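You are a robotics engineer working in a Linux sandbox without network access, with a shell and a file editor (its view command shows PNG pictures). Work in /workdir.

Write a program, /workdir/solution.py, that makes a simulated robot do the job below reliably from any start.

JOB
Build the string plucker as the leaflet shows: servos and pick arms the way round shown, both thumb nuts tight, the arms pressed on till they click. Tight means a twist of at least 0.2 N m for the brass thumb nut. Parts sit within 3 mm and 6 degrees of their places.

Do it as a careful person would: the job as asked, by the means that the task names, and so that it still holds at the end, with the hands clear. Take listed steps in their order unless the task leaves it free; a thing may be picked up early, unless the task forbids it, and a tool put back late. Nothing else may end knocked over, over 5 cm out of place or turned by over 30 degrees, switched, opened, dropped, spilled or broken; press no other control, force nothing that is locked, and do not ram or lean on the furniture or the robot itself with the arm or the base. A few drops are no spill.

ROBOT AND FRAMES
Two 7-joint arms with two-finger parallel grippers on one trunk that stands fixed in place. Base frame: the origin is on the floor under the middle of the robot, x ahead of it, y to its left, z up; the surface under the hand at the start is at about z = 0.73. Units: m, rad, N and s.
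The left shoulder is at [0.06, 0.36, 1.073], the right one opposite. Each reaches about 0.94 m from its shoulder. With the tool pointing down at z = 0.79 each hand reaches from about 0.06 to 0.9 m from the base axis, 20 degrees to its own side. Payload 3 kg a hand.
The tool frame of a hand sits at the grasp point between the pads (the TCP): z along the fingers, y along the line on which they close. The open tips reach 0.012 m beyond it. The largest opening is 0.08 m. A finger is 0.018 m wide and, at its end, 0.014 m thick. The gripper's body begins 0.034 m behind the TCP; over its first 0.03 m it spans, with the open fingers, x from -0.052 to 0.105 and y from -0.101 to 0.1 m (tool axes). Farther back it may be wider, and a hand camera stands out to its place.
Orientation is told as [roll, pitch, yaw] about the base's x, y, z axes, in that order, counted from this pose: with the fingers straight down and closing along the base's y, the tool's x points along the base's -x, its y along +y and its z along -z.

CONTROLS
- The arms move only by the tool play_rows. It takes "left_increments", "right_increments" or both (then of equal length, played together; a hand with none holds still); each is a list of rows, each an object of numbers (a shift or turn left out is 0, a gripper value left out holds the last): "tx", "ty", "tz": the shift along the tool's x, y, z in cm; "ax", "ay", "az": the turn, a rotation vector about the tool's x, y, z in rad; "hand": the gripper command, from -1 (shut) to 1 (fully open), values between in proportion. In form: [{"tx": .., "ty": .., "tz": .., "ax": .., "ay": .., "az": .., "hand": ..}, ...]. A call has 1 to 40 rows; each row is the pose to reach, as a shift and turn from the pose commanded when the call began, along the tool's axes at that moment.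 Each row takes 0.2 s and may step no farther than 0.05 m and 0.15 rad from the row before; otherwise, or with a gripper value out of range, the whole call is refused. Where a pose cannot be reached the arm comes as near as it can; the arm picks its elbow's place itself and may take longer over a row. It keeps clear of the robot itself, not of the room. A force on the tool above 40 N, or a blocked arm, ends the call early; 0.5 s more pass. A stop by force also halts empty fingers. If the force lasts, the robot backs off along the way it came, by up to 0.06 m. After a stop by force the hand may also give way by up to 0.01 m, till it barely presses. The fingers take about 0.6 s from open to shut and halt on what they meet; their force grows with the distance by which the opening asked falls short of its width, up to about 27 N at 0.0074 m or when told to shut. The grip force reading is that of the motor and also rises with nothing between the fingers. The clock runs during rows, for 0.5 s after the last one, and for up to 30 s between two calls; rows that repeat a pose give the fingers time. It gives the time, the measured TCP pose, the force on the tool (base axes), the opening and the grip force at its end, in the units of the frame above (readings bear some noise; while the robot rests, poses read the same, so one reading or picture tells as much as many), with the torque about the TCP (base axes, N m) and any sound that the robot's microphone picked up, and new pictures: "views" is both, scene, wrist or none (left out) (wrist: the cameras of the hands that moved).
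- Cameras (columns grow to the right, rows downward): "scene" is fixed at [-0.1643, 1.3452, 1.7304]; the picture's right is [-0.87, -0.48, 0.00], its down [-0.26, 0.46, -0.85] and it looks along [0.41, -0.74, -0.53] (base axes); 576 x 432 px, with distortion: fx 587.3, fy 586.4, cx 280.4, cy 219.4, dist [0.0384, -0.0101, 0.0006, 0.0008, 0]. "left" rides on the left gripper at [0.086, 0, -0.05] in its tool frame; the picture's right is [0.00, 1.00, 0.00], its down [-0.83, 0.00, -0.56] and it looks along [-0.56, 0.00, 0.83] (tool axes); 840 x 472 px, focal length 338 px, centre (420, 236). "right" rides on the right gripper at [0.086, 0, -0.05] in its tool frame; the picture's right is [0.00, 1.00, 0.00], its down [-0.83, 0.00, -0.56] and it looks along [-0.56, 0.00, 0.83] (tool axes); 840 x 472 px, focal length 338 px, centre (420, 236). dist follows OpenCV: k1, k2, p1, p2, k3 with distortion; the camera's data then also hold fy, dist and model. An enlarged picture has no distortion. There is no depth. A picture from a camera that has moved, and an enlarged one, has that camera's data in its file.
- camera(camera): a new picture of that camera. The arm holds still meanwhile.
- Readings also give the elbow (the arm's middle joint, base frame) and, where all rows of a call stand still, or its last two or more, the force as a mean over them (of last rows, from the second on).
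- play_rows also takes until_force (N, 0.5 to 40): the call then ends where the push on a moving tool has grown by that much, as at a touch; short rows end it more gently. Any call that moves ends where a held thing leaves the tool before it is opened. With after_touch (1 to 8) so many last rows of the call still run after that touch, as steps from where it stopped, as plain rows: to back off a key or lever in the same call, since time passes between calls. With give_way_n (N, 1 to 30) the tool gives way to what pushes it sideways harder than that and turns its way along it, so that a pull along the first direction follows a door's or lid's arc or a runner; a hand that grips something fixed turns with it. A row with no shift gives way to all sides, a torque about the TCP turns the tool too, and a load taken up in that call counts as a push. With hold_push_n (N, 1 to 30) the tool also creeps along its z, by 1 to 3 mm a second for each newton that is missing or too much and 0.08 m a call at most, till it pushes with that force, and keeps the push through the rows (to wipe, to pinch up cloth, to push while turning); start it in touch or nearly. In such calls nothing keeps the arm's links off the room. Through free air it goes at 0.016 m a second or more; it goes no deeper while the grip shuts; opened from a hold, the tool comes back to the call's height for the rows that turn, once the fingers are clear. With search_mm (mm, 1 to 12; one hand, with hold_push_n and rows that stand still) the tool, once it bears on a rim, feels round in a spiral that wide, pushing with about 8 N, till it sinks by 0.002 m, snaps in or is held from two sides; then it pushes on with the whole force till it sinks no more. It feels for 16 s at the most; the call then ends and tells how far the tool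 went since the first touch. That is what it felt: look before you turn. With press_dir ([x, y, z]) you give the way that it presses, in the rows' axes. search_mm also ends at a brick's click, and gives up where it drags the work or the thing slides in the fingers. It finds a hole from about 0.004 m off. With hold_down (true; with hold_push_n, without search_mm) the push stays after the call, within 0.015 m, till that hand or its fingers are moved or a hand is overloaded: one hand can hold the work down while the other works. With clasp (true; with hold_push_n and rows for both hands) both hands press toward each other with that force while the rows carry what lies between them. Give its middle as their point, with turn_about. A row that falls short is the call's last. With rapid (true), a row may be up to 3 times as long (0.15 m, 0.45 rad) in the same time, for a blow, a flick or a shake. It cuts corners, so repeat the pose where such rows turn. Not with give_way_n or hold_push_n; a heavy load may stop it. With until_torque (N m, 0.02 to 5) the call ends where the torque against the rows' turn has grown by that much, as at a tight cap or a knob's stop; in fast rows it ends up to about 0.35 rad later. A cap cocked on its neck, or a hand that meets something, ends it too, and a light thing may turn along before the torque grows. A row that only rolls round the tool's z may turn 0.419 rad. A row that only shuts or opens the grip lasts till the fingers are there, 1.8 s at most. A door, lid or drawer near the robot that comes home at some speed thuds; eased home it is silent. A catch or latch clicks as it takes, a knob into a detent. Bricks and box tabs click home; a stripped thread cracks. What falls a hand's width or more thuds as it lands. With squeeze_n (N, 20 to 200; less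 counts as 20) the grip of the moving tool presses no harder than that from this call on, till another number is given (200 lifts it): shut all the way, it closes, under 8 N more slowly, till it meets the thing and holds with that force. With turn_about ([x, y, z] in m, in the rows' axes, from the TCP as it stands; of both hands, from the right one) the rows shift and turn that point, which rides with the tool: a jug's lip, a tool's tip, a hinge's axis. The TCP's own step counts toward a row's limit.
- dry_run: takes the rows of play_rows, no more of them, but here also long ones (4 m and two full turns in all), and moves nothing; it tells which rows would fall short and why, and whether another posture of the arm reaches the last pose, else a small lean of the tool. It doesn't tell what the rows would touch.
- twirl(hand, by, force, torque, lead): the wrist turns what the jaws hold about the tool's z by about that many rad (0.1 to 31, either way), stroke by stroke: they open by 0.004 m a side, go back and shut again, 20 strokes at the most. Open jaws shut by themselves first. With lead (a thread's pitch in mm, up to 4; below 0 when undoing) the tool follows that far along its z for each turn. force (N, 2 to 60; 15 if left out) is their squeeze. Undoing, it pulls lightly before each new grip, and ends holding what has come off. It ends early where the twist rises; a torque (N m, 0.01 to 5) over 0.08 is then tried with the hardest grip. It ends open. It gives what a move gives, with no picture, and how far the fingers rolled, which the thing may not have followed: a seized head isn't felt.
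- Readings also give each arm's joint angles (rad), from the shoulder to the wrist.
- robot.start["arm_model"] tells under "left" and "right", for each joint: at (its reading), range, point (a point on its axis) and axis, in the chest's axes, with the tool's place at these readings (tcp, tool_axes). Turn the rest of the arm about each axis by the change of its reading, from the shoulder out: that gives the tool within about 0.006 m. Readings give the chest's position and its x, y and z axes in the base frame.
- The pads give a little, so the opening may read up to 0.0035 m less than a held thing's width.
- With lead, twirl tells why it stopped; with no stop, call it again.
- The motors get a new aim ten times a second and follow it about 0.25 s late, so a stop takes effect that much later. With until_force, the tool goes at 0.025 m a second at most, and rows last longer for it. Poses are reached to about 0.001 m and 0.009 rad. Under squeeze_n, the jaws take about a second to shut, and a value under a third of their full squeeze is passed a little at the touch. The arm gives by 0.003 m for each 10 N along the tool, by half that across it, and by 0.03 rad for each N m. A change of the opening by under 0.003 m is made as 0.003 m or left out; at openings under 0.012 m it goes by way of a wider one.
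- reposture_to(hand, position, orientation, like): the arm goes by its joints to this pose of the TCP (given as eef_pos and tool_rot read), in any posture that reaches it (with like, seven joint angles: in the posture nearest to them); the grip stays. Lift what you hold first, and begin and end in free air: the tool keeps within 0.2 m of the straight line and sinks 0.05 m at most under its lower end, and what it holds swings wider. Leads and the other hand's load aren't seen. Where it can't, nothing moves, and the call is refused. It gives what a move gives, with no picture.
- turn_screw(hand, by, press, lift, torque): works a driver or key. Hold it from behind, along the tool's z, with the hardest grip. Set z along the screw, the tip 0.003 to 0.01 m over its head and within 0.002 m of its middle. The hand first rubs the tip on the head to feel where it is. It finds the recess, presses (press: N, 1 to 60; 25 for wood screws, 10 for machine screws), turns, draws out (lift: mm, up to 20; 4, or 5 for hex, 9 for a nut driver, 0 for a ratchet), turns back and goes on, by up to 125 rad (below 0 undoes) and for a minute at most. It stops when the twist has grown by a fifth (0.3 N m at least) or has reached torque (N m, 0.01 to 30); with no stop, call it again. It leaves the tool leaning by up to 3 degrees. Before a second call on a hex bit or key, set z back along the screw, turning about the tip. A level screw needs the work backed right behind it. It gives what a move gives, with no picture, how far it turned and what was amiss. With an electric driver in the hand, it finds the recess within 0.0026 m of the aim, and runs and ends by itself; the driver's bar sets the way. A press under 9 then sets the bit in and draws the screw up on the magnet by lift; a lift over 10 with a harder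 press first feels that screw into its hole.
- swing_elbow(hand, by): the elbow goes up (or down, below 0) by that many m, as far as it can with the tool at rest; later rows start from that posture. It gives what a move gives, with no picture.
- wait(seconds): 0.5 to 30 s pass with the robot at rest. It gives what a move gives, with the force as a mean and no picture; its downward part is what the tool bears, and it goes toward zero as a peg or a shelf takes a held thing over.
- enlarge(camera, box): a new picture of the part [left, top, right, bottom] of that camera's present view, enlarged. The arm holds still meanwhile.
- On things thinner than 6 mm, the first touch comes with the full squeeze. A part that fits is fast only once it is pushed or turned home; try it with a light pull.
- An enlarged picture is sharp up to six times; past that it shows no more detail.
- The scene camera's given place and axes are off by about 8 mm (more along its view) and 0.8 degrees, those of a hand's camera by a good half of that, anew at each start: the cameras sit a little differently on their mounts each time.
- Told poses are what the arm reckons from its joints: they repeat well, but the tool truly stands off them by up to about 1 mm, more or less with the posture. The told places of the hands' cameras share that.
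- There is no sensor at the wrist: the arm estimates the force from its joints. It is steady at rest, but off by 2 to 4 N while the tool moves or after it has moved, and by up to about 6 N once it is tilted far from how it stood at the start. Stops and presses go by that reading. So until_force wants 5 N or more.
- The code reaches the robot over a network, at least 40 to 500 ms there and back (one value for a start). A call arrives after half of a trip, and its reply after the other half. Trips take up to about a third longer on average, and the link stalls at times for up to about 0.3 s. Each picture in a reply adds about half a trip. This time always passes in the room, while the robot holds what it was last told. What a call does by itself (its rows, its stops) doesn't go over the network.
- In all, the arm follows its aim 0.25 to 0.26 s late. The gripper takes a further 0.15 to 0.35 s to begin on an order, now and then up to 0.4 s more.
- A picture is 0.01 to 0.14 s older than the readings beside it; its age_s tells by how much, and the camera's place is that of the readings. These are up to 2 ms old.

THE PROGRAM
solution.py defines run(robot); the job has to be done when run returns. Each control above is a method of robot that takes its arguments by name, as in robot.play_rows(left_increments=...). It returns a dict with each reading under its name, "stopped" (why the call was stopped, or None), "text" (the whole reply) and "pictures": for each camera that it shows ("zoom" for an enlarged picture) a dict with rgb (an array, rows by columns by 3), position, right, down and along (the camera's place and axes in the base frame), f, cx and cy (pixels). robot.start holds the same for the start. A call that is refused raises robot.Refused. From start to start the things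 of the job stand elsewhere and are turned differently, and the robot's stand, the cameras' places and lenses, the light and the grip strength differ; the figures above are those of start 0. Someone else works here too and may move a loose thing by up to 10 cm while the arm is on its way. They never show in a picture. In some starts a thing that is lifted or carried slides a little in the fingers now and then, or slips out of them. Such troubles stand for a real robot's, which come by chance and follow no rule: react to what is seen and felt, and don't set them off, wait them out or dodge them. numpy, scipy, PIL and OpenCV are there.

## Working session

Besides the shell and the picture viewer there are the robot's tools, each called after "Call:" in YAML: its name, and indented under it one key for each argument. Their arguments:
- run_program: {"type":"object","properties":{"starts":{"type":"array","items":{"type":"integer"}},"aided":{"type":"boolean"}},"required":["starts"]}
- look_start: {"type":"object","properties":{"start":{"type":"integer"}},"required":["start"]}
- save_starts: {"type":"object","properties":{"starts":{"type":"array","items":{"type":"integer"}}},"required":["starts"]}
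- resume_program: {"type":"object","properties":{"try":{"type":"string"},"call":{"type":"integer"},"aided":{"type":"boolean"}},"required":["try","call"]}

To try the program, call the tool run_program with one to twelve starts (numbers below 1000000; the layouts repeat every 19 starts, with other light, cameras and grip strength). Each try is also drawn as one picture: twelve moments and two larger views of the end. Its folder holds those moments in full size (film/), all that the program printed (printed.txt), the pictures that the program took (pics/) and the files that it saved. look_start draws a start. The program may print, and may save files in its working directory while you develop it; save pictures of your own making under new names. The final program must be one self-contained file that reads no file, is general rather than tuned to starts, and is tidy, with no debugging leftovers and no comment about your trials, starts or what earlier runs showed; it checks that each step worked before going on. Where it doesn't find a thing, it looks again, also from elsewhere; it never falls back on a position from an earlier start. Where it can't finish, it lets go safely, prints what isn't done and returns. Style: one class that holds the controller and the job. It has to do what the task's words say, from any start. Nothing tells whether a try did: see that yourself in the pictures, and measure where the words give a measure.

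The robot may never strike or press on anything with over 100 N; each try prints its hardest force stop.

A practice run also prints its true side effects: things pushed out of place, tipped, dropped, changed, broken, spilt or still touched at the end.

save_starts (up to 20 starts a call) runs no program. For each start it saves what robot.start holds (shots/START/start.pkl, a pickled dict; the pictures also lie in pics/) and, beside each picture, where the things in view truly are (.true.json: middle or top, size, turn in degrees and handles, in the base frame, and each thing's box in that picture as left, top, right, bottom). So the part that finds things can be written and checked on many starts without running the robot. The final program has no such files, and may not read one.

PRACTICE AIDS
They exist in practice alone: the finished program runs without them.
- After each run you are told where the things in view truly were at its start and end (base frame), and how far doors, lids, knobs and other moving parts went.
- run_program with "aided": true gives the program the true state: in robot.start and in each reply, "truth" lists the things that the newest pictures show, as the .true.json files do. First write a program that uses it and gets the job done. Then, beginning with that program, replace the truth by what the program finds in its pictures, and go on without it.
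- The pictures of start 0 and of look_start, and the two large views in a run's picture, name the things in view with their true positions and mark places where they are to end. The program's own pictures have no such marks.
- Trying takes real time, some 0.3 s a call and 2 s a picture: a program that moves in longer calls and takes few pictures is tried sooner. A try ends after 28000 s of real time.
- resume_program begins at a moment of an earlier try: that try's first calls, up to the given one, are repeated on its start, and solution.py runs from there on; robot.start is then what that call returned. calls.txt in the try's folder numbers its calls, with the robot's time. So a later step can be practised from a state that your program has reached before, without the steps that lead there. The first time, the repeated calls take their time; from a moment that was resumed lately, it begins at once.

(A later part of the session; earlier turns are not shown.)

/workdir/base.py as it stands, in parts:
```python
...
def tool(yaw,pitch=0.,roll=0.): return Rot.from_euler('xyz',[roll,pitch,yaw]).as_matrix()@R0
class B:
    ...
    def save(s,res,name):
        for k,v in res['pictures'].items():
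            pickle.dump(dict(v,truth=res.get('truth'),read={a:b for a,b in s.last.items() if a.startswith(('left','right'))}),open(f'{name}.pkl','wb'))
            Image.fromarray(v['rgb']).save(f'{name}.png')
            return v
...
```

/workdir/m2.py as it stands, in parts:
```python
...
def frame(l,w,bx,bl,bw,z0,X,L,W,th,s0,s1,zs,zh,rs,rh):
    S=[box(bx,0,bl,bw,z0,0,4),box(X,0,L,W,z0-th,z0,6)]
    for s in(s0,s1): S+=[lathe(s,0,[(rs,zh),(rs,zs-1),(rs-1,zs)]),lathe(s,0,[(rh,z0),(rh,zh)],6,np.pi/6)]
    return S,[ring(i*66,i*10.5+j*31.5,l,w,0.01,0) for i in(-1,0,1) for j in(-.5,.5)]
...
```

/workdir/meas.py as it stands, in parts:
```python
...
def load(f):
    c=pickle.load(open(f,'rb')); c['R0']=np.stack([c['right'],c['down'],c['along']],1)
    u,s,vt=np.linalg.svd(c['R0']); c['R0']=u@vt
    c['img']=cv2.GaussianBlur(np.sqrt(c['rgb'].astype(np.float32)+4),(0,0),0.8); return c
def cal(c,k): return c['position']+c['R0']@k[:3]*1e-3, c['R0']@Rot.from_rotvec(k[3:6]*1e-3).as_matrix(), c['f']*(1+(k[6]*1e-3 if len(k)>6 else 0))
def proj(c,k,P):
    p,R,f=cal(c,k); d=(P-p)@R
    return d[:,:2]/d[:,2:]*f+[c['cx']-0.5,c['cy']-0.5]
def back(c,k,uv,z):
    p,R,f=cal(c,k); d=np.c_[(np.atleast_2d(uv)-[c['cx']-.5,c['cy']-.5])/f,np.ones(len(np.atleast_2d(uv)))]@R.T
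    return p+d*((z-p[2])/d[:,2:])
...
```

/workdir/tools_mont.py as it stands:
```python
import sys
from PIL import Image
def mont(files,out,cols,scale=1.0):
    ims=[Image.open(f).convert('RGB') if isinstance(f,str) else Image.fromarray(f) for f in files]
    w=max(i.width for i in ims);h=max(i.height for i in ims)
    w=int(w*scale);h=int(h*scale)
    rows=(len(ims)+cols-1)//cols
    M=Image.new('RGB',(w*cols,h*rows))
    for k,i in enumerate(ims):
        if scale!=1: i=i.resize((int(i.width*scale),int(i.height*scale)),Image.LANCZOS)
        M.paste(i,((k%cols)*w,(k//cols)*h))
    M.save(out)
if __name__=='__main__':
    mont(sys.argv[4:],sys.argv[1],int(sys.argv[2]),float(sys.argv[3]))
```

View /workdir/v/a.png

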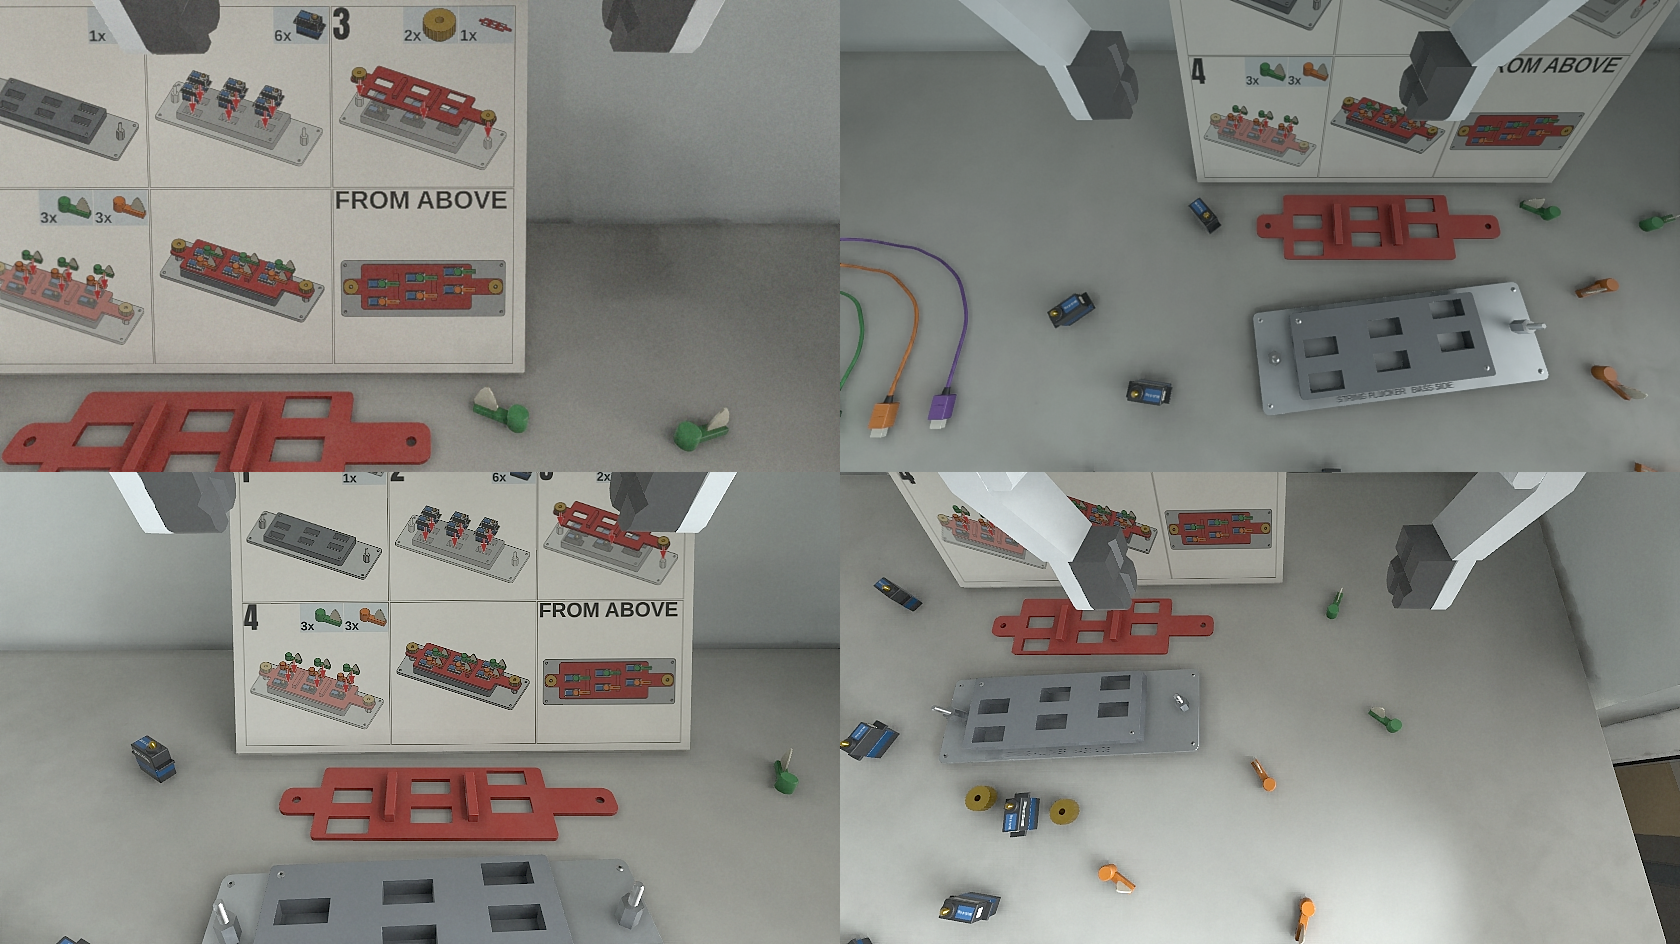

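```bash
cd /workdir && cat > m5.py <<'EOF'
from meas import *
import json,glob
k=np.zeros(6)
def plane(c,pts,x0):
    uv=np.array([839,471])-np.array(pts,float); p,R,f=cal(c,k); d=np.c_[(uv-[c['cx']-.5,c['cy']-.5])/f,np.ones(len(uv))]@R.T
    n=np.array([np.cos(np.pi/6),0,-.5]); o=np.array([x0,0,.73]); P=p+d*(((o-p)@n)/(d@n))[:,None]
    return np.c_[P[:,1],(P[:,2]-.73)/np.cos(np.pi/6)]*1e3
c=load('runs/007_start9/leaf.pkl'); b=back(c,k,np.array([839,471])-np.array([(237,280),(690,277)]),.7315); print(b)
print(plane(c,[(237,280),(690,277),(245,275),(390,273),(536,272),(681,271),(243,130),(390,129),(537,127),(684,126),(231,5),(693,70)],b[:,0].mean()))
c=load('runs/006_start0/leaf.pkl'); b=back(c,k,np.array([839,471])-np.array([(5,372),(524,371)]),.7315); print(b)
print(plane(c,[(524,371),(513,363),(334,363),(154,363),(514,188),(332,187),(149,187),(515,6),(331,6)],b[:,0].mean()))
from tools_mont import mont
rows=[]
for n in range(19):
    d=glob.glob(f'runs/00[67]_start{n}')[0]; T=json.load(open(f'shots/{n}/pics/000_scene.true.json'))['things']; tiles={}
    for nm in('left0','left1','right0','right1'):
        c=load(f'{d}/sur_{nm}.pkl')
        for o in T[2:]:
            u=proj(c,k,np.array([o['centre']]))[0].astype(int)
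            if 30<u[0]<810 and 30<u[1]<340: tiles.setdefault(o['name'],[]).append(c['rgb'][u[1]-28:u[1]+28,u[0]-28:u[0]+28][::-1,::-1])
    r=[]
    for nm,m in(('mini servo',9),('pick arm',13),('brass thumb nut',6)):
        t=tiles.get(nm,[]); t=[t[i] for i in np.random.RandomState(0).permutation(len(t))]; r+=(t+[np.zeros((56,56,3),np.uint8)]*20)[:m]
    rows.append(np.hstack(r))
Image.fromarray(np.vstack(rows)).save('v/a.png')
EOF
python m5.py
```

```text
[[ 0.938  0.151  0.732]
 [ 0.942 -0.271  0.732]]
[[ 151.799   -0.059]
 [-270.72     2.357]
 [ 144.223    4.645]
 [   8.793    6.393]
 [-127.298    7.197]
 [-262.203    8.001]
 [ 143.402  139.136]
 [   8.178  139.804]
 [-126.785  141.383]
 [-261.492  142.047]
 [ 152.053  251.888]
 [-268.362  192.728]]
[[ 0.835  0.292  0.732]
 [ 0.835 -0.1    0.732]]
[[-100.453    1.118]
 [ -92.051    7.304]
 [  43.51     7.491]
 [ 179.574    7.679]
 [ -91.575  139.804]
 [  43.763  140.611]
 [ 179.585  140.675]
 [ -91.069  272.624]
 [  43.243  272.566]]
```

View /workdir/v/a.png

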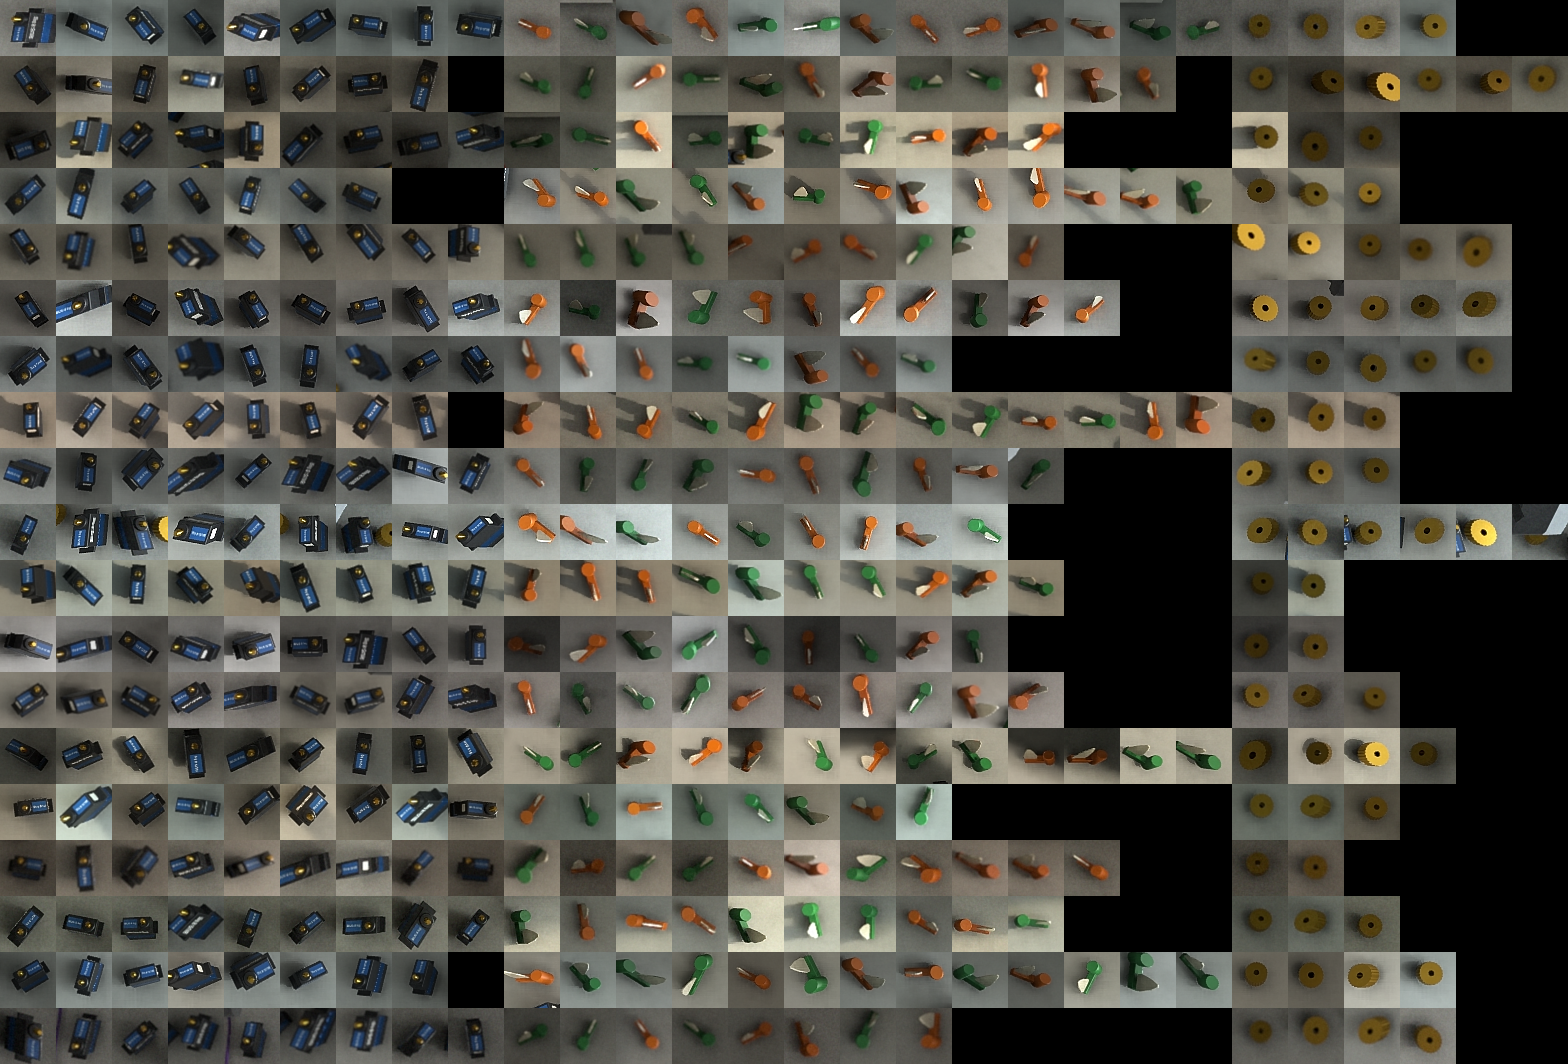

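```bash
cd /workdir
cat > p1.py <<'EOF'
"""Builds the string plucker: six servos, the clamp plate, two thumb nuts, six pick arms.

Lengths are in mm and poses are 4 x 4 matrices in the base frame. Every thing has a model, which is
found in the hand cameras' pictures by its colours and then fitted to its edges.
"""
from itertools import product
from types import SimpleNamespace

import cv2
import numpy as np
from numpy.linalg import inv, norm
from scipy import ndimage
from scipy.optimize import least_squares
from scipy.spatial import ConvexHull
from scipy.spatial.transform import Rotation

HANDS = {"left": 1, "right": -1}
TABLE = 730.0
UP = np.array([0.0, 0.0, 1.0])
HUES = {"red": (345, 11), "orange": (11, 32), "gold": (32, 65), "green": (105, 170), "blue": (195, 235)}

# The frame's own axes: origin on the block's top amid the pockets, x toward its long end.
POCKETS = [(66.0 * i, 10.5 * i + 31.5 * j) for j in (0.5, -0.5) for i in (-1, 0, 1)]
STUDS = (-112.0, 140.0)
BLOCK = 25.0


# ---------------------------------------------------------------- poses

def shift(x=0.0, y=0.0, z=0.0):
    pose = np.eye(4)
    pose[:3, 3] = x, y, z
    return pose


def turn(x=0.0, y=0.0, z=0.0):
    pose = np.eye(4)
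    pose[:3, :3] = cv2.Rodrigues(np.array([x, y, z], float))[0]
    return pose


def from_vector(vector):
    return shift(*vector[:3]) @ turn(*vector[3:])


def to_vector(pose):
    return np.r_[pose[:3, 3], Rotation.from_matrix(pose[:3, :3]).as_rotvec()]


def carry(pose, points):
    return points @ pose[:3, :3].T + pose[:3, 3]


def unit(vectors):
    return vectors / np.maximum(norm(vectors, axis=-1, keepdims=True), 1e-9)


def wrap(angle):
    return (angle + np.pi) % (2 * np.pi) - np.pi


def headings(count):
    return [turn(z=2 * np.pi * k / count) for k in range(count)]


# ---------------------------------------------------------------- models

def oblong(x, y, length, width, z, radius=0.01):
    angles = np.add.outer(np.arange(4), np.linspace(0, 1, 4)).ravel() * np.pi / 2
    corners = np.repeat([(1, 1), (-1, 1), (-1, -1), (1, -1)], 4, axis=0) * [length / 2 - radius, width / 2 - radius]
    return np.c_[corners + radius * np.c_[np.cos(angles), np.sin(angles)] + [x, y], np.full(16, z)]


def circle(x, radius, z, sides=24):
    angles = np.arange(sides) * 2 * np.pi / sides
    return np.c_[x + radius * np.cos(angles), radius * np.sin(angles), np.full(sides, z)]


def slab(x, y, length, width, bottom, top, radius=0.01, bevel=0.0):
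    steps = [(bevel, 0), (0.3 * bevel, 0.3 * bevel), (0, bevel)] if bevel else [(0, 0)]
    return np.concatenate([oblong(x, y, length - 2 * inset, width - 2 * inset, z, max(radius - inset, 0.01))
                           for inset, rise in steps for z in (bottom + rise, top - rise)])


def lathe(x, *profile, sides=24):
    return np.concatenate([circle(x, radius, z, sides) for radius, z in profile])


def faces(solid):
    return np.unique(ConvexHull(solid).equations.round(4), axis=0)


def make_model(solids, loops=(), colour=None, paints=(), holes=(), pitch=0.7):
    """Convex solids, and loops of edges on their faces; its skin is kept as coloured points, too."""
    corners = np.concatenate(solids)
    axes = [np.linspace(low + 0.2, high - 0.2, int((high - low) / pitch) + 2)
            for low, high in zip(corners.min(0), corners.max(0))]
    grid = np.stack(np.meshgrid(*axes, [1.0], indexing="ij"), -1)[:, :, :, 0].astype(np.float32)

    def within(group):
        return np.any([(grid @ faces(solid).T.astype(np.float32) < 0).all(-1) for solid in group], axis=0)

    filled = within(solids) & ~within(holes)
    skin = filled & ~ndimage.binary_erosion(filled)
    colours = np.full(filled.shape, colour or "", "U6")
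    for name, solid in paints:
        colours[within([solid])] = name
    points = grid[skin][:, :3].astype(float)
    sparse = np.concatenate([corners, points])
    sparse = sparse[np.unique((sparse / 2.5).round(), axis=0, return_index=True)[1]]
    return SimpleNamespace(solids=solids, faces=[faces(solid) for solid in solids], loops=loops, pitch=pitch,
                           skin=points, colours=colours[skin], cloud=sparse, middle=points.mean(0))


def frame_model():
    solids = [slab(2, 0, 188, 80, -16, 0, 4), slab(14, -4, 286, 98, -21.5, -16, 6)]
    for x in STUDS:
        solids += [lathe(x, (7, -16), (7, 2.4), sides=6), lathe(x, (2.95, 2.4), (2.95, 19.6), (2, 20.6))]
    return make_model(solids, [oblong(x, y, 33, 17, 0) for x, y in POCKETS], pitch=3)


def plate_model():
    solids = [slab(2, 0, 192, 78, 0, 3.5, 4), slab(14, 0, 278, 28, 0, 3.5, 11)]
    solids += [slab(x, 0, 8, 48, 2, 12.8, 0.8, 0.8) for x in (-33, 33)]
    loops = [oblong(x, y, 33.6, 17.6, 3.5) for x, y in POCKETS] + [circle(x, 3.5, 3.5) for x in STUDS]
    return make_model(solids, loops, "red", holes=[slab(x, y, 33.6, 17.6, -1, 5) for x, y in POCKETS], pitch=1.6)


def servo_model():
    band, shaft = slab(0, 0, 32.25, 16.25, 7.2, 14.8, 0.8), lathe(8, (2.92, 33), (2.92, 36.2), (1.64, 38))
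    solids = [slab(0, 0, 32, 16, 0, 30, 1, 1), slab(0, 0, 43, 15, 16, 18.5, 0.4), band,
              lathe(8, (6.5, 29), (6.5, 32.3), (5.8, 33)), shaft]
    loops = [oblong(-7.5, 0, 16, 10, 30.05), oblong(0, 0, 32.25, 16.25, 14.8, 0.8)]
    return make_model(solids, loops, "dark", [("blue", band), ("blue", slab(-7.5, 0, 16, 10, 29, 31)), ("gold", shaft)])


def nut_model():
    solids = [lathe(0, (9, 0), (9, 5)), lathe(0, (12.8, 5), (12.8, 14.8))]
    return make_model(solids, [circle(0, 3, 14.8)], "gold", [("", lathe(0, (3, -1), (3, 16)))])


def arm_model(colour):
    profile = [(7.4, 6), (8.4, 9.6), (4.9, 19.65), (1.07, 25.75)]
    blade = np.array([(22.9 + side * half, y, z) for half, z in profile for side in (-1, 1) for y in (-0.7, 0.7)])
    solids = [lathe(0, (7, 0), (7, 12.2), (6.2, 13)), slab(15.5, 0, 31, 8, 0, 6, 0.8, 0.8), blade]
    return make_model(solids, [circle(0, 6.2, 13)], colour, [("", blade)])


def leaflet_model():
    """It leans back by 30 degrees; the origin is the middle of its foot."""
    lean = turn(y=-np.pi / 3)
    panels = [oblong(73.5 + 133 * row, 135.4 * column, 133, 135.4, 0.2) for row in (0, 1) for column in (-1, 0, 1)]
    sheet = carry(lean, oblong(154, 0, 308, 423, 0))
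    return make_model([np.r_[sheet, sheet + [14, 0, 0]]], [carry(lean, panel) for panel in panels], pitch=9)


def finger_model():
    """The finger on the tool's +y side when shut, a little larger than it is."""
    return make_model([slab(0, 7, 19.5, 15.5, -6.5, 12.3),
                       np.r_[oblong(0, 11, 20, 11, -5), oblong(0, 21, 23, 13, -24), oblong(0, 21, 24, 13, -40)]],
                      pitch=3)


MODELS = {"frame": frame_model(), "plate": plate_model(), "servo": servo_model(), "nut": nut_model(),
          "green": arm_model("green"), "orange": arm_model("orange"), "leaflet": leaflet_model(),
          "finger": finger_model()}
KEY_COLOURS = {"plate": "red", "servo": "blue", "nut": "gold", "green": "green", "orange": "orange"}


# ---------------------------------------------------------------- pictures

def project(view, points):
    local = (points - view.pose[:3, 3]) @ view.pose[:3, :3]
    return local[..., :2] / np.maximum(local[..., 2:], 1.0) * view.focal + view.centre


def meet_plane(view, pixels, point, normal=UP):
    """Where the rays of these pixels meet the plane through that point."""
    flat = (np.asarray(pixels) - view.centre) / view.focal
    rays = flat @ view.pose[:3, :2].T + view.pose[:3, 2]
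    return view.pose[:3, 3] + rays * ((point - view.pose[:3, 3]) @ normal / (rays @ normal))[..., None]


def in_picture(view, points, border=4):
    pixels = project(view, points)
    return ((pixels > border) & (pixels < np.array(view.image.shape[1::-1]) - 1 - border)).all(-1)


def hidden(view, points, bodies):
    """Which of the points lie behind one of the bodies, given as (kind, pose), or behind the fingers."""
    result = np.zeros(len(points), bool)
    for kind, pose in list(bodies) + view.fingers:
        local, eye = carry(inv(pose), points), carry(inv(pose), view.pose[:3, 3])
        for solid, planes in zip(MODELS[kind].solids, MODELS[kind].faces):
            middle = solid.mean(0)
            near = norm(np.cross(unit(local - eye), middle - eye), axis=1) < norm(solid - middle, axis=1).max()
            near &= ~result
            height = local[near] @ planes[:, :3].T + planes[:, 3] + 0.05
            rate = (eye - local[near]) @ planes[:, :3].T
            crossing = -height / np.where(abs(rate) < 1e-9, 1e-9, rate)
            result[near] = (np.where(rate < 0, crossing, 0).max(1, initial=0)
                            < np.where(rate >= 0, crossing, 1).min(1, initial=1))
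    return result


def outline(view, bodies, step, blockers=()):
    """Points on the edges that the bodies show to this view, and the edges' directions."""
    eye, rings = view.pose[:3, 3], []
    for kind, pose in bodies:
        for solid in MODELS[kind].solids:
            corners = carry(pose, solid)
            axis = unit(unit(corners - eye).mean(0))
            across = unit(np.cross(axis, [0.3, 0.5, 0.1]))
            local = (corners - eye) @ np.c_[across, np.cross(axis, across), axis]
            flat = (1000 * local[:, :2] / local[:, 2:]).astype(np.float32)
            rings.append(corners[cv2.convexHull(flat, returnPoints=False)[:, 0]])
        if pose[:3, 2] @ unit(eye - pose[:3, 3]) > 0.15:
            rings += [carry(pose, loop) for loop in MODELS[kind].loops]
    starts = np.concatenate(rings)
    spans = np.concatenate([np.roll(ring, -1, 0) - ring for ring in rings])
    ends = np.cumsum(norm(spans, axis=1))
    along = np.arange(step / 2, ends[-1], step)
    index = np.searchsorted(ends, along)
    directions = unit(spans[index])
    points = starts[index] + spans[index] - directions * (ends[index] - along)[:, None]
    shown = ~hidden(view, points, list(bodies) + list(blockers))
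    return points[shown], directions[shown]


def edges_near(view, points, directions, reach):
    """For each point: the way across its edge, its pixel size, and the offsets and strengths of edges seen there."""
    across = unit(np.cross(directions, points - view.pose[:3, 3]))
    pixels = project(view, points)
    along = unit(project(view, points + 0.1 * directions) - pixels)
    normal = along[:, ::-1] * [1, -1]
    gain = ((project(view, points + 0.1 * across) - pixels) * normal).sum(1) / 0.1
    normal, size = normal * np.sign(gain)[:, None], 1 / abs(gain)
    steps = np.arange(-np.ceil(reach / np.median(size)) - 3, np.ceil(reach / np.median(size)) + 3.5)
    line = pixels[:, None] + normal[:, None] * steps[:, None]
    profile = np.mean([cv2.remap(view.image, (line + side * along[:, None]).astype(np.float32), None,
                                 cv2.INTER_LINEAR, borderMode=cv2.BORDER_REPLICATE) for side in (-2, -1, 0, 1, 2)], 0)
    slope = norm(profile[:, 2:] - profile[:, :-2], axis=2)
    before, peak, after = slope[:, :-2], slope[:, 1:-1], slope[:, 2:]
    offsets = steps[2:-2] + np.clip(0.5 * (before - after) / np.minimum(before - 2 * peak + after, -1e-6), -1, 1)
    contrast = peak / np.sqrt(profile[:, 2:-2].mean(2) + 10)
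    strengths = np.where((peak > before) & (peak >= after) & (contrast > 0.35), contrast**2 / (contrast**2 + 4), 0)
    return across, size, offsets * size[:, None], strengths


def fit_edges(views, edges_of, pivot, spread, reach):
    """The small motion that lays edges on those of the pictures, the share of them that agree, and its certainty.

    edges_of(view, motion) gives the edges; spread is how far the motion may go along and about the pivot's axes.
    """
    vector, prior = np.zeros(6), np.diag(np.asarray(spread, float) ** -2)
    score, information = 0.0, prior
    for width in np.geomspace(reach / 2, 0.15, 5):
        motion, origin, found = pivot @ from_vector(vector) @ inv(pivot), vector.copy(), []
        for view in views:
            points, directions = edges_of(view, motion)
            shown = in_picture(view, points)
            if shown.sum() >= 12:
                across, size, offsets, strengths = edges_near(view, points[shown], directions[shown], 2.5 * width)
                across, levers = across @ pivot[:3, :3], carry(inv(pivot), points[shown]) - vector[:3]
                found.append((np.c_[across, np.cross(levers, across)], size, offsets, strengths))
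        if not found:
            return np.eye(4), 0.0, prior
        for _ in range(6):
            information, pull, agree = prior.copy(), -prior @ vector, []
            for jacobian, size, offsets, strengths in found:
                misses = offsets - (jacobian @ (vector - origin))[:, None]
                slack = np.hypot(width, 0.6 * size)
                weights = strengths * np.exp(-0.5 * (misses / slack[:, None]) ** 2)
                mass = weights.sum(1) + 1e-9
                trust = mass / (mass + 0.08) / (0.3 * slack + 0.7 * size + 0.15) ** 2
                information += jacobian.T @ (jacobian * trust[:, None])
                pull += jacobian.T @ (trust * (weights * misses).sum(1) / mass)
                agree.append(((strengths > 0.06) & (abs(misses) < np.hypot(0.35, 0.8 * size)[:, None])).any(1))
            vector = vector + np.linalg.solve(information, pull)
        score = np.concatenate(agree).mean()
    return pivot @ from_vector(vector) @ inv(pivot), score, information


def fit_bodies(views, bodies, blockers, pivot, spread, reach):
    """fit_edges for bodies that move as one."""
    def edges_of(view, motion):
        step = max(MODELS[bodies[0][0]].pitch / 3, 3 * norm(pivot[:3, 3] - view.pose[:3, 3]) / view.focal)
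        return outline(view, [(kind, motion @ pose) for kind, pose in bodies], step, blockers)

    return fit_edges(views, edges_of, pivot, spread, reach)


def colour_map(view, name):
    """How surely each pixel has this colour, from 0 to 1."""
    if name not in view.maps:
        hue, saturation, value = cv2.split(cv2.cvtColor((view.image + 3) / view.white, cv2.COLOR_RGB2HSV))
        if name == "dark":
            size = int(0.05 * view.focal) | 1
            ground = cv2.morphologyEx(cv2.blur(value, (4, 4))[::4, ::4], cv2.MORPH_CLOSE, np.ones((size, size)))
            ground = cv2.resize(ground, value.shape[::-1])
            view.maps[name] = np.clip((0.75 - value / ground) / 0.25, 0, 1) * (1 - colour_map(view, "blue"))
        else:
            low, high = HUES[name]
            span = (high - low) % 360
            off = abs((hue - low - span / 2 + 180) % 360 - 180)
            view.maps[name] = np.clip((span / 2 - off) / 5 + 0.5, 0, 1) * np.clip((saturation - 0.2) / 0.16, 0, 1)
    return view.maps[name]


def match_colours(view, kind, poses, reach, normal=UP):
    """Slides each pose along the plane to where the model's colours fit best; (score, pose), the best first."""
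    model = MODELS[kind]
    middle = carry(poses[0], model.middle)
    axis = unit(middle - view.pose[:3, 3])
    across = unit(np.cross(view.pose[:3, 1], axis))
    cell = 1.5 * model.pitch
    half, spare = int(1.3 * norm(model.skin - model.middle, axis=1).max() / cell) + 4, int(reach / cell)
    facing = SimpleNamespace(pose=view.pose.copy(), focal=norm(middle - view.pose[:3, 3]) / cell, centre=half)
    facing.pose[:3, :3] = np.c_[across, np.cross(axis, across), axis]
    ticks = np.arange(-spare, 2 * half + spare + 1)
    source = project(view, meet_plane(facing, np.stack(np.meshgrid(ticks, ticks), -1), middle, axis))
    names, labels = np.unique(model.colours, return_inverse=True)
    maps = {label: cv2.remap(colour_map(view, name), source.astype(np.float32), None, cv2.INTER_LINEAR)
            for label, name in enumerate(names) if name}
    results = []
    for pose in poses:
        points = carry(pose, model.skin)
        order = np.argsort(-points @ axis)
        columns, rows = np.clip(project(facing, points[order]).round().astype(int), 0, 2 * half).T
        front = np.full((2 * half + 1,) * 2, -1)
        front[rows, columns] = order
        body = front >= 0
        around = cv2.dilate(body.astype(np.float32), np.ones((7, 7)))
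        if view.holding:
            around[body] = ~hidden(view, points[front[body]], [])
        total, weight = 0.0, 1e-9
        for label, seen in maps.items():
            patch = (body & (labels[front] == label)) * around
            area = patch.sum() + 1
            total = total + cv2.matchTemplate(seen, 2 * patch - around, cv2.TM_CCORR) / area**0.5
            weight += area**0.5
        _, score, _, place = cv2.minMaxLoc(total / weight)
        centre = carry(pose, model.middle)
        moved = meet_plane(facing, project(facing, centre) + place - spare, centre, normal)
        results.append((score, shift(*(moved - centre)) @ pose))
    return sorted(results, key=lambda result: -result[0])


def colour_spots(view, kind, height):
    """The places, at that height, of the patches that have this kind's colour."""
    mask = (colour_map(view, KEY_COLOURS[kind]) > 0.5).astype(np.uint8)
    _, _, stats, centres = cv2.connectedComponentsWithStats(cv2.morphologyEx(mask, cv2.MORPH_CLOSE, np.ones((3, 3))))
    least, most = (1500, 25000) if kind == "plate" else (25, 1500)
    spots = []
    for index in 1 + np.argsort(-stats[1:, cv2.CC_STAT_AREA]):
        spot = meet_plane(view, centres[index], height * UP)
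        depth = (spot - view.pose[:3, 3]) @ view.pose[:3, 2]
        area = stats[index, cv2.CC_STAT_AREA] * (depth / view.focal) ** 2
        if 0 < depth < 600 and least < area < most and all(norm(spot - other) > 14 for other in spots):
            spots.append(spot)
    return spots


def edge_maps(view):
    """For eight directions: how clearly an edge of that direction passes near each pixel."""
    if "edges" not in view.maps:
        grey = cv2.GaussianBlur(np.sqrt(view.image.mean(2) + 10), (0, 0), 0.8)
        dx, dy = cv2.Sobel(grey, cv2.CV_32F, 1, 0), cv2.Sobel(grey, cv2.CV_32F, 0, 1)
        power = dx**2 + dy**2
        strength, angle = power / (power + 0.3 + 8 * np.median(power)), np.arctan2(dx, -dy)
        maps = np.array([cv2.dilate(strength * np.cos(angle - k * np.pi / 8) ** 16, np.ones((5, 5))) for k in range(8)])
        view.maps["edges"] = np.pad(ndimage.uniform_filter(maps, (1, 3, 3))[:, 1:-1, 1:-1], ((0, 0), (1, 1), (1, 1)))
    return view.maps["edges"]


def match_edges(views, bodies, motions, reach, step):
    """Slides each motion of the bodies over the table to where their edges fit best; (score, motion), best first."""
    ticks = np.arange(-reach, reach + 1, 5.0)
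    slides = np.array(list(product(ticks, ticks, [0.0])))
    results = []
    for motion in motions:
        votes = np.zeros(len(slides))
        for view in views:
            points, directions = outline(view, [(kind, motion @ pose) for kind, pose in bodies], step)
            dx, dy = (project(view, points + directions) - project(view, points)).T
            layers = (np.arctan2(dy, dx) * 8 / np.pi).round().astype(int) % 8
            pixels = (project(view, points + slides[:, None]) + 0.5).astype(int)
            pixels = np.clip(pixels, 0, np.array(view.image.shape[1::-1]) - 1)
            votes += edge_maps(view)[layers, pixels[..., 1], pixels[..., 0]].sum(1)
        results.append((votes.max() * step, shift(*slides[votes.argmax()]) @ motion))
    return sorted(results, key=lambda result: -result[0])


EOF
cat > off.py <<'EOF'
import pickle,json,glob,time,sys,numpy as np
t0=time.time()
exec(open('p1.py').read())
np.set_printoptions(precision=2,suppress=True,linewidth=200)
from tools_mont import mont
A=np.arcsin(.562); MOUNT=np.eye(4); MOUNT[:3,:3]=np.array([[0,1,0],[-np.cos(A),0,-np.sin(A)],[-np.sin(A),0,np.cos(A)]]).T; MOUNT[:3,3]=86.2,0,-50.4
def mkview(c,op=80,k=np.zeros(6)):
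    T=np.eye(4); u,s,vt=np.linalg.svd(np.stack([c['right'],c['down'],c['along']],1)); T[:3,:3]=u@vt; T[:3,3]=np.array(c['position'])*1e3
    im=cv2.GaussianBlur(c['rgb'].astype(np.float32),(0,0),0.7); tool=T@inv(MOUNT)
    w=np.median(((im+3)/(im+3).mean(2,keepdims=True))[::4,::4].reshape(-1,3),0)
    return SimpleNamespace(told=T,pose=T@from_vector(k),focal=c['f'],centre=np.array([c['cx'],c['cy']])-.5,image=im,maps={},white=w,holding=False,tool=tool,
        fingers=[('finger',tool@turn(z=a)@shift(y=op/2)) for a in(0,np.pi)])
def truth(n):
    o=[]
    for t in json.load(open(f'shots/{n%19}/pics/000_scene.true.json'))['things']:
        k={'plucker frame':'frame','clamp plate':'plate','mini servo':'servo','pick arm':'arm','brass thumb nut':'nut'}.get(t['name'])
        if k: o.append((k,shift(t['centre'][0]*1e3,t['centre'][1]*1e3,730)@turn(z=np.radians(t['yaw']))@{'frame':shift(-14,4,25),'plate':shift(-14),'arm':shift(-12)}.get(k,np.eye(4))))
    return o
def sur(n):
    d=glob.glob(f'runs/00[67]_start{n}')[0]
    return [mkview(pickle.load(open(f'{d}/sur_{nm}.pkl','rb'))) for nm in('left0','left1','right0','right1')]
def draw(v,bodies,g=.7,step=None):
    im=(255*(np.clip(v.image,0,255)/255.)**g).astype(np.uint8).copy()
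    for b in bodies:
        P,_=outline(v,[b],step or 5*norm(b[1][:3,3]-v.pose[:3,3])/v.focal,bodies)
        for u in project(v,P[in_picture(v,P)]): cv2.circle(im,tuple(int(x) for x in np.round(u*16)),10,(255,0,255),-1,cv2.LINE_AA,4)
    return im[::-1,::-1]
EOF
cat > t1.py <<'EOF'
from off import *
print('load',time.time()-t0,{k:(len(m.skin),len(m.cloud)) for k,m in MODELS.items()})
for n in range(19):
    T=truth(n); V=sur(n); t=time.time(); best={}; fp=[]
    for v in V:
        for kind in KEY_COLOURS:
            m=MODELS[kind]
            for s in colour_spots(v,kind,730+m.middle[2]):
                if not(280<s[0]<1000 and abs(s[1])<620): continue
                c=lambda s,H:[shift(*s)@h@shift(*-m.middle) for h in H]
                sc,p=match_colours(v,kind,c(s,headings(1 if kind=='nut' else 72 if kind=='plate' else 24)),60 if kind=='plate' else 22)[0]
                kk='arm' if kind in('green','orange') else kind
                d,i=min((norm(carry(p,m.middle)-carry(q,m.middle)),i) for i,(k,q) in enumerate(T) if k==kk)
                if d<22: best.setdefault(i,[]).append((round(sc,2),int(np.degrees(to_vector(inv(T[i][1])@p)[5])) if kind!='nut' else 0))
                elif sc>.3: fp.append((kind,round(sc,2),s[:2].astype(int).tolist()))
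    print(n,'%.1fs'%(time.time()-t),' '.join(T[i][0][0]+'%.2f/%d'%max(best.get(i,[(0,0)])) for i in range(1,len(T))),'FP',fp)
EOF
python t1.py
```

```text
load 0.892296314239502 {'frame': (7606, 7700), 'plate': (12560, 5067), 'servo': (8775, 667), 'nut': (4040, 318), 'green': (3894, 286), 'orange': (3894, 286), 'leaflet': (2450, 2454), 'finger': (514, 524)}
0 5.4s p0.89/0 s0.59/0 s0.46/2 s0.50/6 s0.56/3 s0.49/6 s0.47/7 a0.79/-6 a0.84/-3 a0.88/1 a0.74/-5 a0.64/-7 a0.77/-2 n0.89/0 n0.87/0 FP [('green', 0.62, [991, 227]), ('orange', 0.62, [579, 608]), ('orange', 0.73, [990, 169])]
1 5.1s p0.83/1 s0.48/1 s0.48/2 s0.52/-1 s0.50/7 s0.52/-5 s0.42/5 a0.80/7 a0.66/-3 a0.77/1 a0.68/7 a0.69/-2 a0.62/2 n0.89/0 n0.90/0 FP [('green', 0.61, [640, 564]), ('green', 0.62, [616, 566]), ('orange', 0.59, [624, 510]), ('orange', 0.33, [986, 93]), ('orange', 0.33, [977, 57])]
2 6.6s p0.92/0 s0.50/-2 s0.44/-3 s0.43/2 s0.54/4 s0.52/0 s0.36/-2 a0.64/4 a0.64/5 a0.82/0 a0.76/-1 a0.73/-2 a0.75/-6 n0.89/0 n0.84/0 FP [('green', 0.61, [566, 530]), ('orange', 0.51, [602, 472]), ('green', 0.6, [560, 530]), ('orange', 0.55, [568, 472]), ('orange', 0.34, [934, -102]), ('orange', 0.34, [922, -122]), ('orange', 0.34, [915, -150]), ('orange', 0.31, [902, -165]), ('orange', 0.31, [945, -83]), ('orange', 0.35, [928, -141]), ('green', 0.5, [996, 194]), ('orange', 0.64, [996, 135]), ('orange', 0.31, [944, 51])]
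3 3.6s p0.86/0 s0.47/0 s0.53/-6 s0.48/-6 s0.52/1 s0.66/-2 s0.47/2 a0.80/3 a0.84/-2 a0.82/4 a0.70/7 a0.79/0 a0.78/3 n0.89/0 n0.89/0 FP [('green', 0.63, [685, 617]), ('orange', 0.53, [696, 561])]
4 5.4s p0.83/-2 s0.48/7 s0.53/-7 s0.50/-5 s0.56/3 s0.47/-2 s0.50/2 a0.83/-4 a0.83/-1 a0.82/1 a0.64/-8 a0.66/8 a0.66/-4 n0.89/0 n0.89/0 FP [('nut', 0.42, [804, 617]), ('green', 0.61, [632, 518]), ('orange', 0.54, [647, 463]), ('green', 0.61, [625, 516]), ('orange', 0.56, [633, 462]), ('orange', 0.33, [983, -126]), ('orange', 0.32, [990, -100]), ('orange', 0.31, [969, -140]), ('orange', 0.33, [997, -117])]
5 4.3s p0.90/-1 s0.57/-5 s0.57/0 s0.61/0 s0.48/-6 s0.59/0 s0.57/0 a0.84/-5 a0.83/2 a0.75/1 a0.79/-2 a0.82/-2 a0.81/-5 n0.90/0 n0.91/0 FP [('green', 0.62, [668, 612])]
6 6.0s p0.86/0 s0.59/0 s0.64/-5 s0.48/0 s0.59/6 s0.51/-5 s0.43/7 a0.80/1 a0.83/-6 a0.71/5 a0.51/0 a0.46/9 a0.68/4 n0.89/0 n0.89/0 FP [('green', 0.61, [569, 525]), ('green', 0.58, [563, 527]), ('orange', 0.55, [571, 470]), ('orange', 0.31, [913, -140]), ('orange', 0.31, [921, -113])]
7 4.9s p0.90/0 s0.57/0 s0.42/4 s0.43/6 s0.41/-5 s0.37/-4 s0.57/-4 a0.86/0 a0.74/5 a0.79/6 a0.71/2 a0.79/-4 a0.74/-1 n0.83/0 n0.89/0 FP [('green', 0.5, [995, 175]), ('orange', 0.33, [664, 616]), ('orange', 0.62, [576, 599]), ('orange', 0.67, [996, 118]), ('orange', 0.63, [996, 302]), ('orange', 0.33, [944, 203])]
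8 5.4s p0.92/0 s0.59/-5 s0.61/3 s0.61/2 s0.55/2 s0.58/-4 s0.55/7 a0.75/6 a0.75/0 a0.68/-5 a0.73/-6 a0.69/-5 a0.71/-4 n0.90/0 n0.88/0 FP [('nut', 0.46, [757, 572]), ('green', 0.58, [571, 467]), ('orange', 0.5, [608, 410]), ('nut', 0.43, [788, 569]), ('nut', 0.4, [752, 572]), ('green', 0.59, [570, 465]), ('orange', 0.55, [579, 410]), ('orange', 0.32, [753, 595]), ('orange', 0.31, [925, -212]), ('orange', 0.33, [914, -226]), ('green', 0.55, [998, 129])]
9 3.6s p0.82/0 s0.59/-6 s0.56/3 s0.48/-6 s0.57/-2 s0.64/-1 s0.66/-4 a0.79/1 a0.85/-4 a0.84/2 a0.63/-6 a0.77/2 a0.74/-7 n0.91/0 n0.89/0 FP [('green', 0.59, [662, 519]), ('green', 0.49, [696, 516]), ('green', 0.61, [666, 518]), ('orange', 0.58, [674, 464]), ('orange', 0.32, [901, 619])]
10 6.7s p0.88/-1 s0.59/5 s0.59/-6 s0.59/1 s0.41/4 s0.56/-2 s0.49/-7 a0.79/1 a0.79/4 a0.85/-3 a0.62/7 a0.64/6 a0.79/0 n0.86/0 n0.88/0 FP [('green', 0.56, [597, 528]), ('orange', 0.45, [613, 471]), ('green', 0.59, [565, 529]), ('orange', 0.54, [573, 471]), ('green', 0.48, [992, 224]), ('orange', 0.62, [992, 166])]
11 5.5s p0.85/2 s0.57/1 s0.48/-2 s0.51/2 s0.56/5 s0.47/6 s0.51/-1 a0.81/-1 a0.83/0 a0.84/0 a0.68/-7 a0.75/0 a0.72/1 n0.86/0 n0.90/0 FP [('green', 0.61, [564, 574]), ('green', 0.61, [561, 572]), ('orange', 0.31, [679, 571]), ('orange', 0.59, [569, 516]), ('green', 0.5, [987, 293]), ('orange', 0.62, [987, 235]), ('orange', 0.31, [924, 106]), ('orange', 0.31, [940, 115]), ('orange', 0.33, [937, 142])]
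12 4.4s p0.92/0 s0.56/-1 s0.60/-3 s0.49/-4 s0.62/0 s0.60/-2 s0.52/1 a0.83/0 a0.81/4 a0.84/-1 a0.69/5 a0.62/6 a0.51/-7 n0.90/0 n0.88/0 FP [('green', 0.6, [669, 471]), ('orange', 0.59, [672, 414]), ('green', 0.59, [667, 470])]
13 4.3s p0.88/-1 s0.52/-6 s0.42/-4 s0.64/6 s0.39/-4 s0.52/5 s0.39/9 a0.83/-2 a0.84/-1 a0.77/-7 a0.76/2 a0.78/-1 a0.76/1 n0.92/0 n0.88/0 FP [('orange', 0.62, [627, 616]), ('orange', 0.33, [979, 80]), ('orange', 0.32, [986, 112]), ('orange', 0.33, [986, 211]), ('orange', 0.34, [975, 172]), ('orange', 0.33, [966, 135]), ('orange', 0.34, [997, 248])]
14 4.8s p0.87/0 s0.56/-2 s0.59/0 s0.52/4 s0.51/5 s0.51/-7 s0.49/-3 a0.83/-3 a0.80/4 a0.72/-5 a0.71/-4 a0.72/2 a0.64/-7 n0.90/0 n0.88/0 FP [('nut', 0.53, [757, 614]), ('green', 0.6, [572, 510]), ('nut', 0.42, [754, 612]), ('green', 0.6, [575, 510]), ('orange', 0.55, [583, 455]), ('orange', 0.31, [915, -103]), ('orange', 0.3, [907, -127]), ('orange', 0.31, [930, -94]), ('green', 0.5, [995, 217]), ('orange', 0.63, [994, 157]), ('orange', 0.3, [945, 43])]
15 5.0s p0.90/0 s0.48/2 s0.60/-2 s0.51/-4 s0.39/-4 s0.45/5 s0.51/-4 a0.83/2 a0.85/0 a0.79/-5 a0.73/0 a0.79/3 a0.74/-4 n0.88/0 n0.90/0 FP [('green', 0.64, [665, 566]), ('orange', 0.57, [686, 510]), ('green', 0.64, [664, 566]), ('orange', 0.37, [720, 520])]
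16 5.2s p0.89/0 s0.49/-4 s0.39/4 s0.59/5 s0.57/-3 s0.51/-6 s0.50/-3 a0.72/-6 a0.80/1 a0.75/-2 a0.67/6 a0.78/-1 a0.77/-2 n0.90/0 n0.89/0 FP [('green', 0.6, [563, 517]), ('orange', 0.52, [593, 461]), ('green', 0.59, [566, 518]), ('orange', 0.56, [573, 463]), ('orange', 0.33, [919, -96]), ('orange', 0.34, [911, -120]), ('orange', 0.35, [748, 617]), ('orange', 0.32, [937, 40]), ('orange', 0.32, [950, 73]), ('orange', 0.33, [955, 47])]
17 3.8s p0.92/0 s0.56/3 s0.49/-7 s0.52/4 s0.55/-3 s0.48/0 s0.49/-1 a0.85/-1 a0.84/-5 a0.80/9 a0.76/6 a0.72/6 a0.72/-6 n0.91/0 n0.88/0 FP [('orange', 0.62, [631, 605]), ('plate', 0.31, [819, 188]), ('orange', 0.31, [995, 167]), ('orange', 0.3, [987, 129])]
18 5.3s p0.92/0 s0.52/-8 s0.39/0 s0.43/-4 s0.48/-6 s0.42/-6 s0.58/0 a0.77/2 a0.76/-6 a0.78/-6 a0.67/-2 a0.66/2 a0.64/-7 n0.88/0 n0.86/0 FP [('nut', 0.42, [747, 616]), ('green', 0.61, [565, 516]), ('orange', 0.51, [594, 460]), ('green', 0.59, [568, 517]), ('orange', 0.55, [575, 462]), ('green', 0.37, [994, 215]), ('orange', 0.58, [992, 153])]
```

```bash
cd /workdir && cat > t2.py <<'EOF'
from off import *
import collections
S=collections.defaultdict(list); rows=[]
for n in range(19):
    T=truth(n); V=sur(n); r=[]
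    for v in V:
        hsv=cv2.cvtColor((v.image+3)/v.white,cv2.COLOR_RGB2HSV)
        for k,q in T[1:]:
            m=MODELS['green' if k=='arm' else k]; u=project(v,carry(q,m.middle)).astype(int)
            if 30<u[0]<810 and 30<u[1]<340:
                w=np.s_[u[1]-22:u[1]+22,u[0]-22:u[0]+22]; h=hsv[w].reshape(-1,3); c=h[:,1]*h[:,2]
                if k=='servo': h=h[h[:,0]>150]; c=h[:,1]*h[:,2]
                h=h[np.argsort(-c)[:80]]; H=np.median((h[:,0]+30)%360-30)
                S[k+('G' if k=='arm' and H>80 else '')].append((H,np.median(h[:,1])))
                if n in(2,6,7,12,13,18) and (k=='servo' or k=='arm' and H>80):
                    im=sum(colour_map(v,nm)[w][...,None]*np.array(cl) for nm,cl in dict(dark=(120,120,120),blue=(0,80,255),gold=(255,255,0),green=(0,255,0),orange=(255,100,0),red=(255,0,0)).items())
                    r.append(np.vstack([v.image[w],im]))
    if r: rows.append(np.hstack((r+[r[0]*0]*16)[:16]))
for k,s in S.items(): print(k,'hue',np.percentile(np.array(s)[:,0],[0,3,50,97,100]),'sat',np.percentile(np.array(s)[:,1],[0,3,50,97]))
cv2.imwrite('v/a.png',cv2.resize(np.vstack(rows).clip(0,255).astype(np.uint8)[...,::-1],None,fx=2,fy=2,interpolation=0))
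EOF
python t2.py
```

```text
servo hue [215.14 215.7  216.92 219.09 221.6 ] sat [0.14 0.41 0.59 0.66]
arm hue [15.73 17.21 23.54 26.83 28.34] sat [0.37 0.47 0.78 0.85]
armG hue [126.79 128.86 132.04 135.81 137.88] sat [0.25 0.32 0.5  0.57]
nut hue [39.89 40.62 42.79 44.74 47.14] sat [0.66 0.66 0.74 0.79]
plate hue [1.58 1.75 2.44 3.33 3.51] sat [0.63 0.65 0.68 0.75]
```

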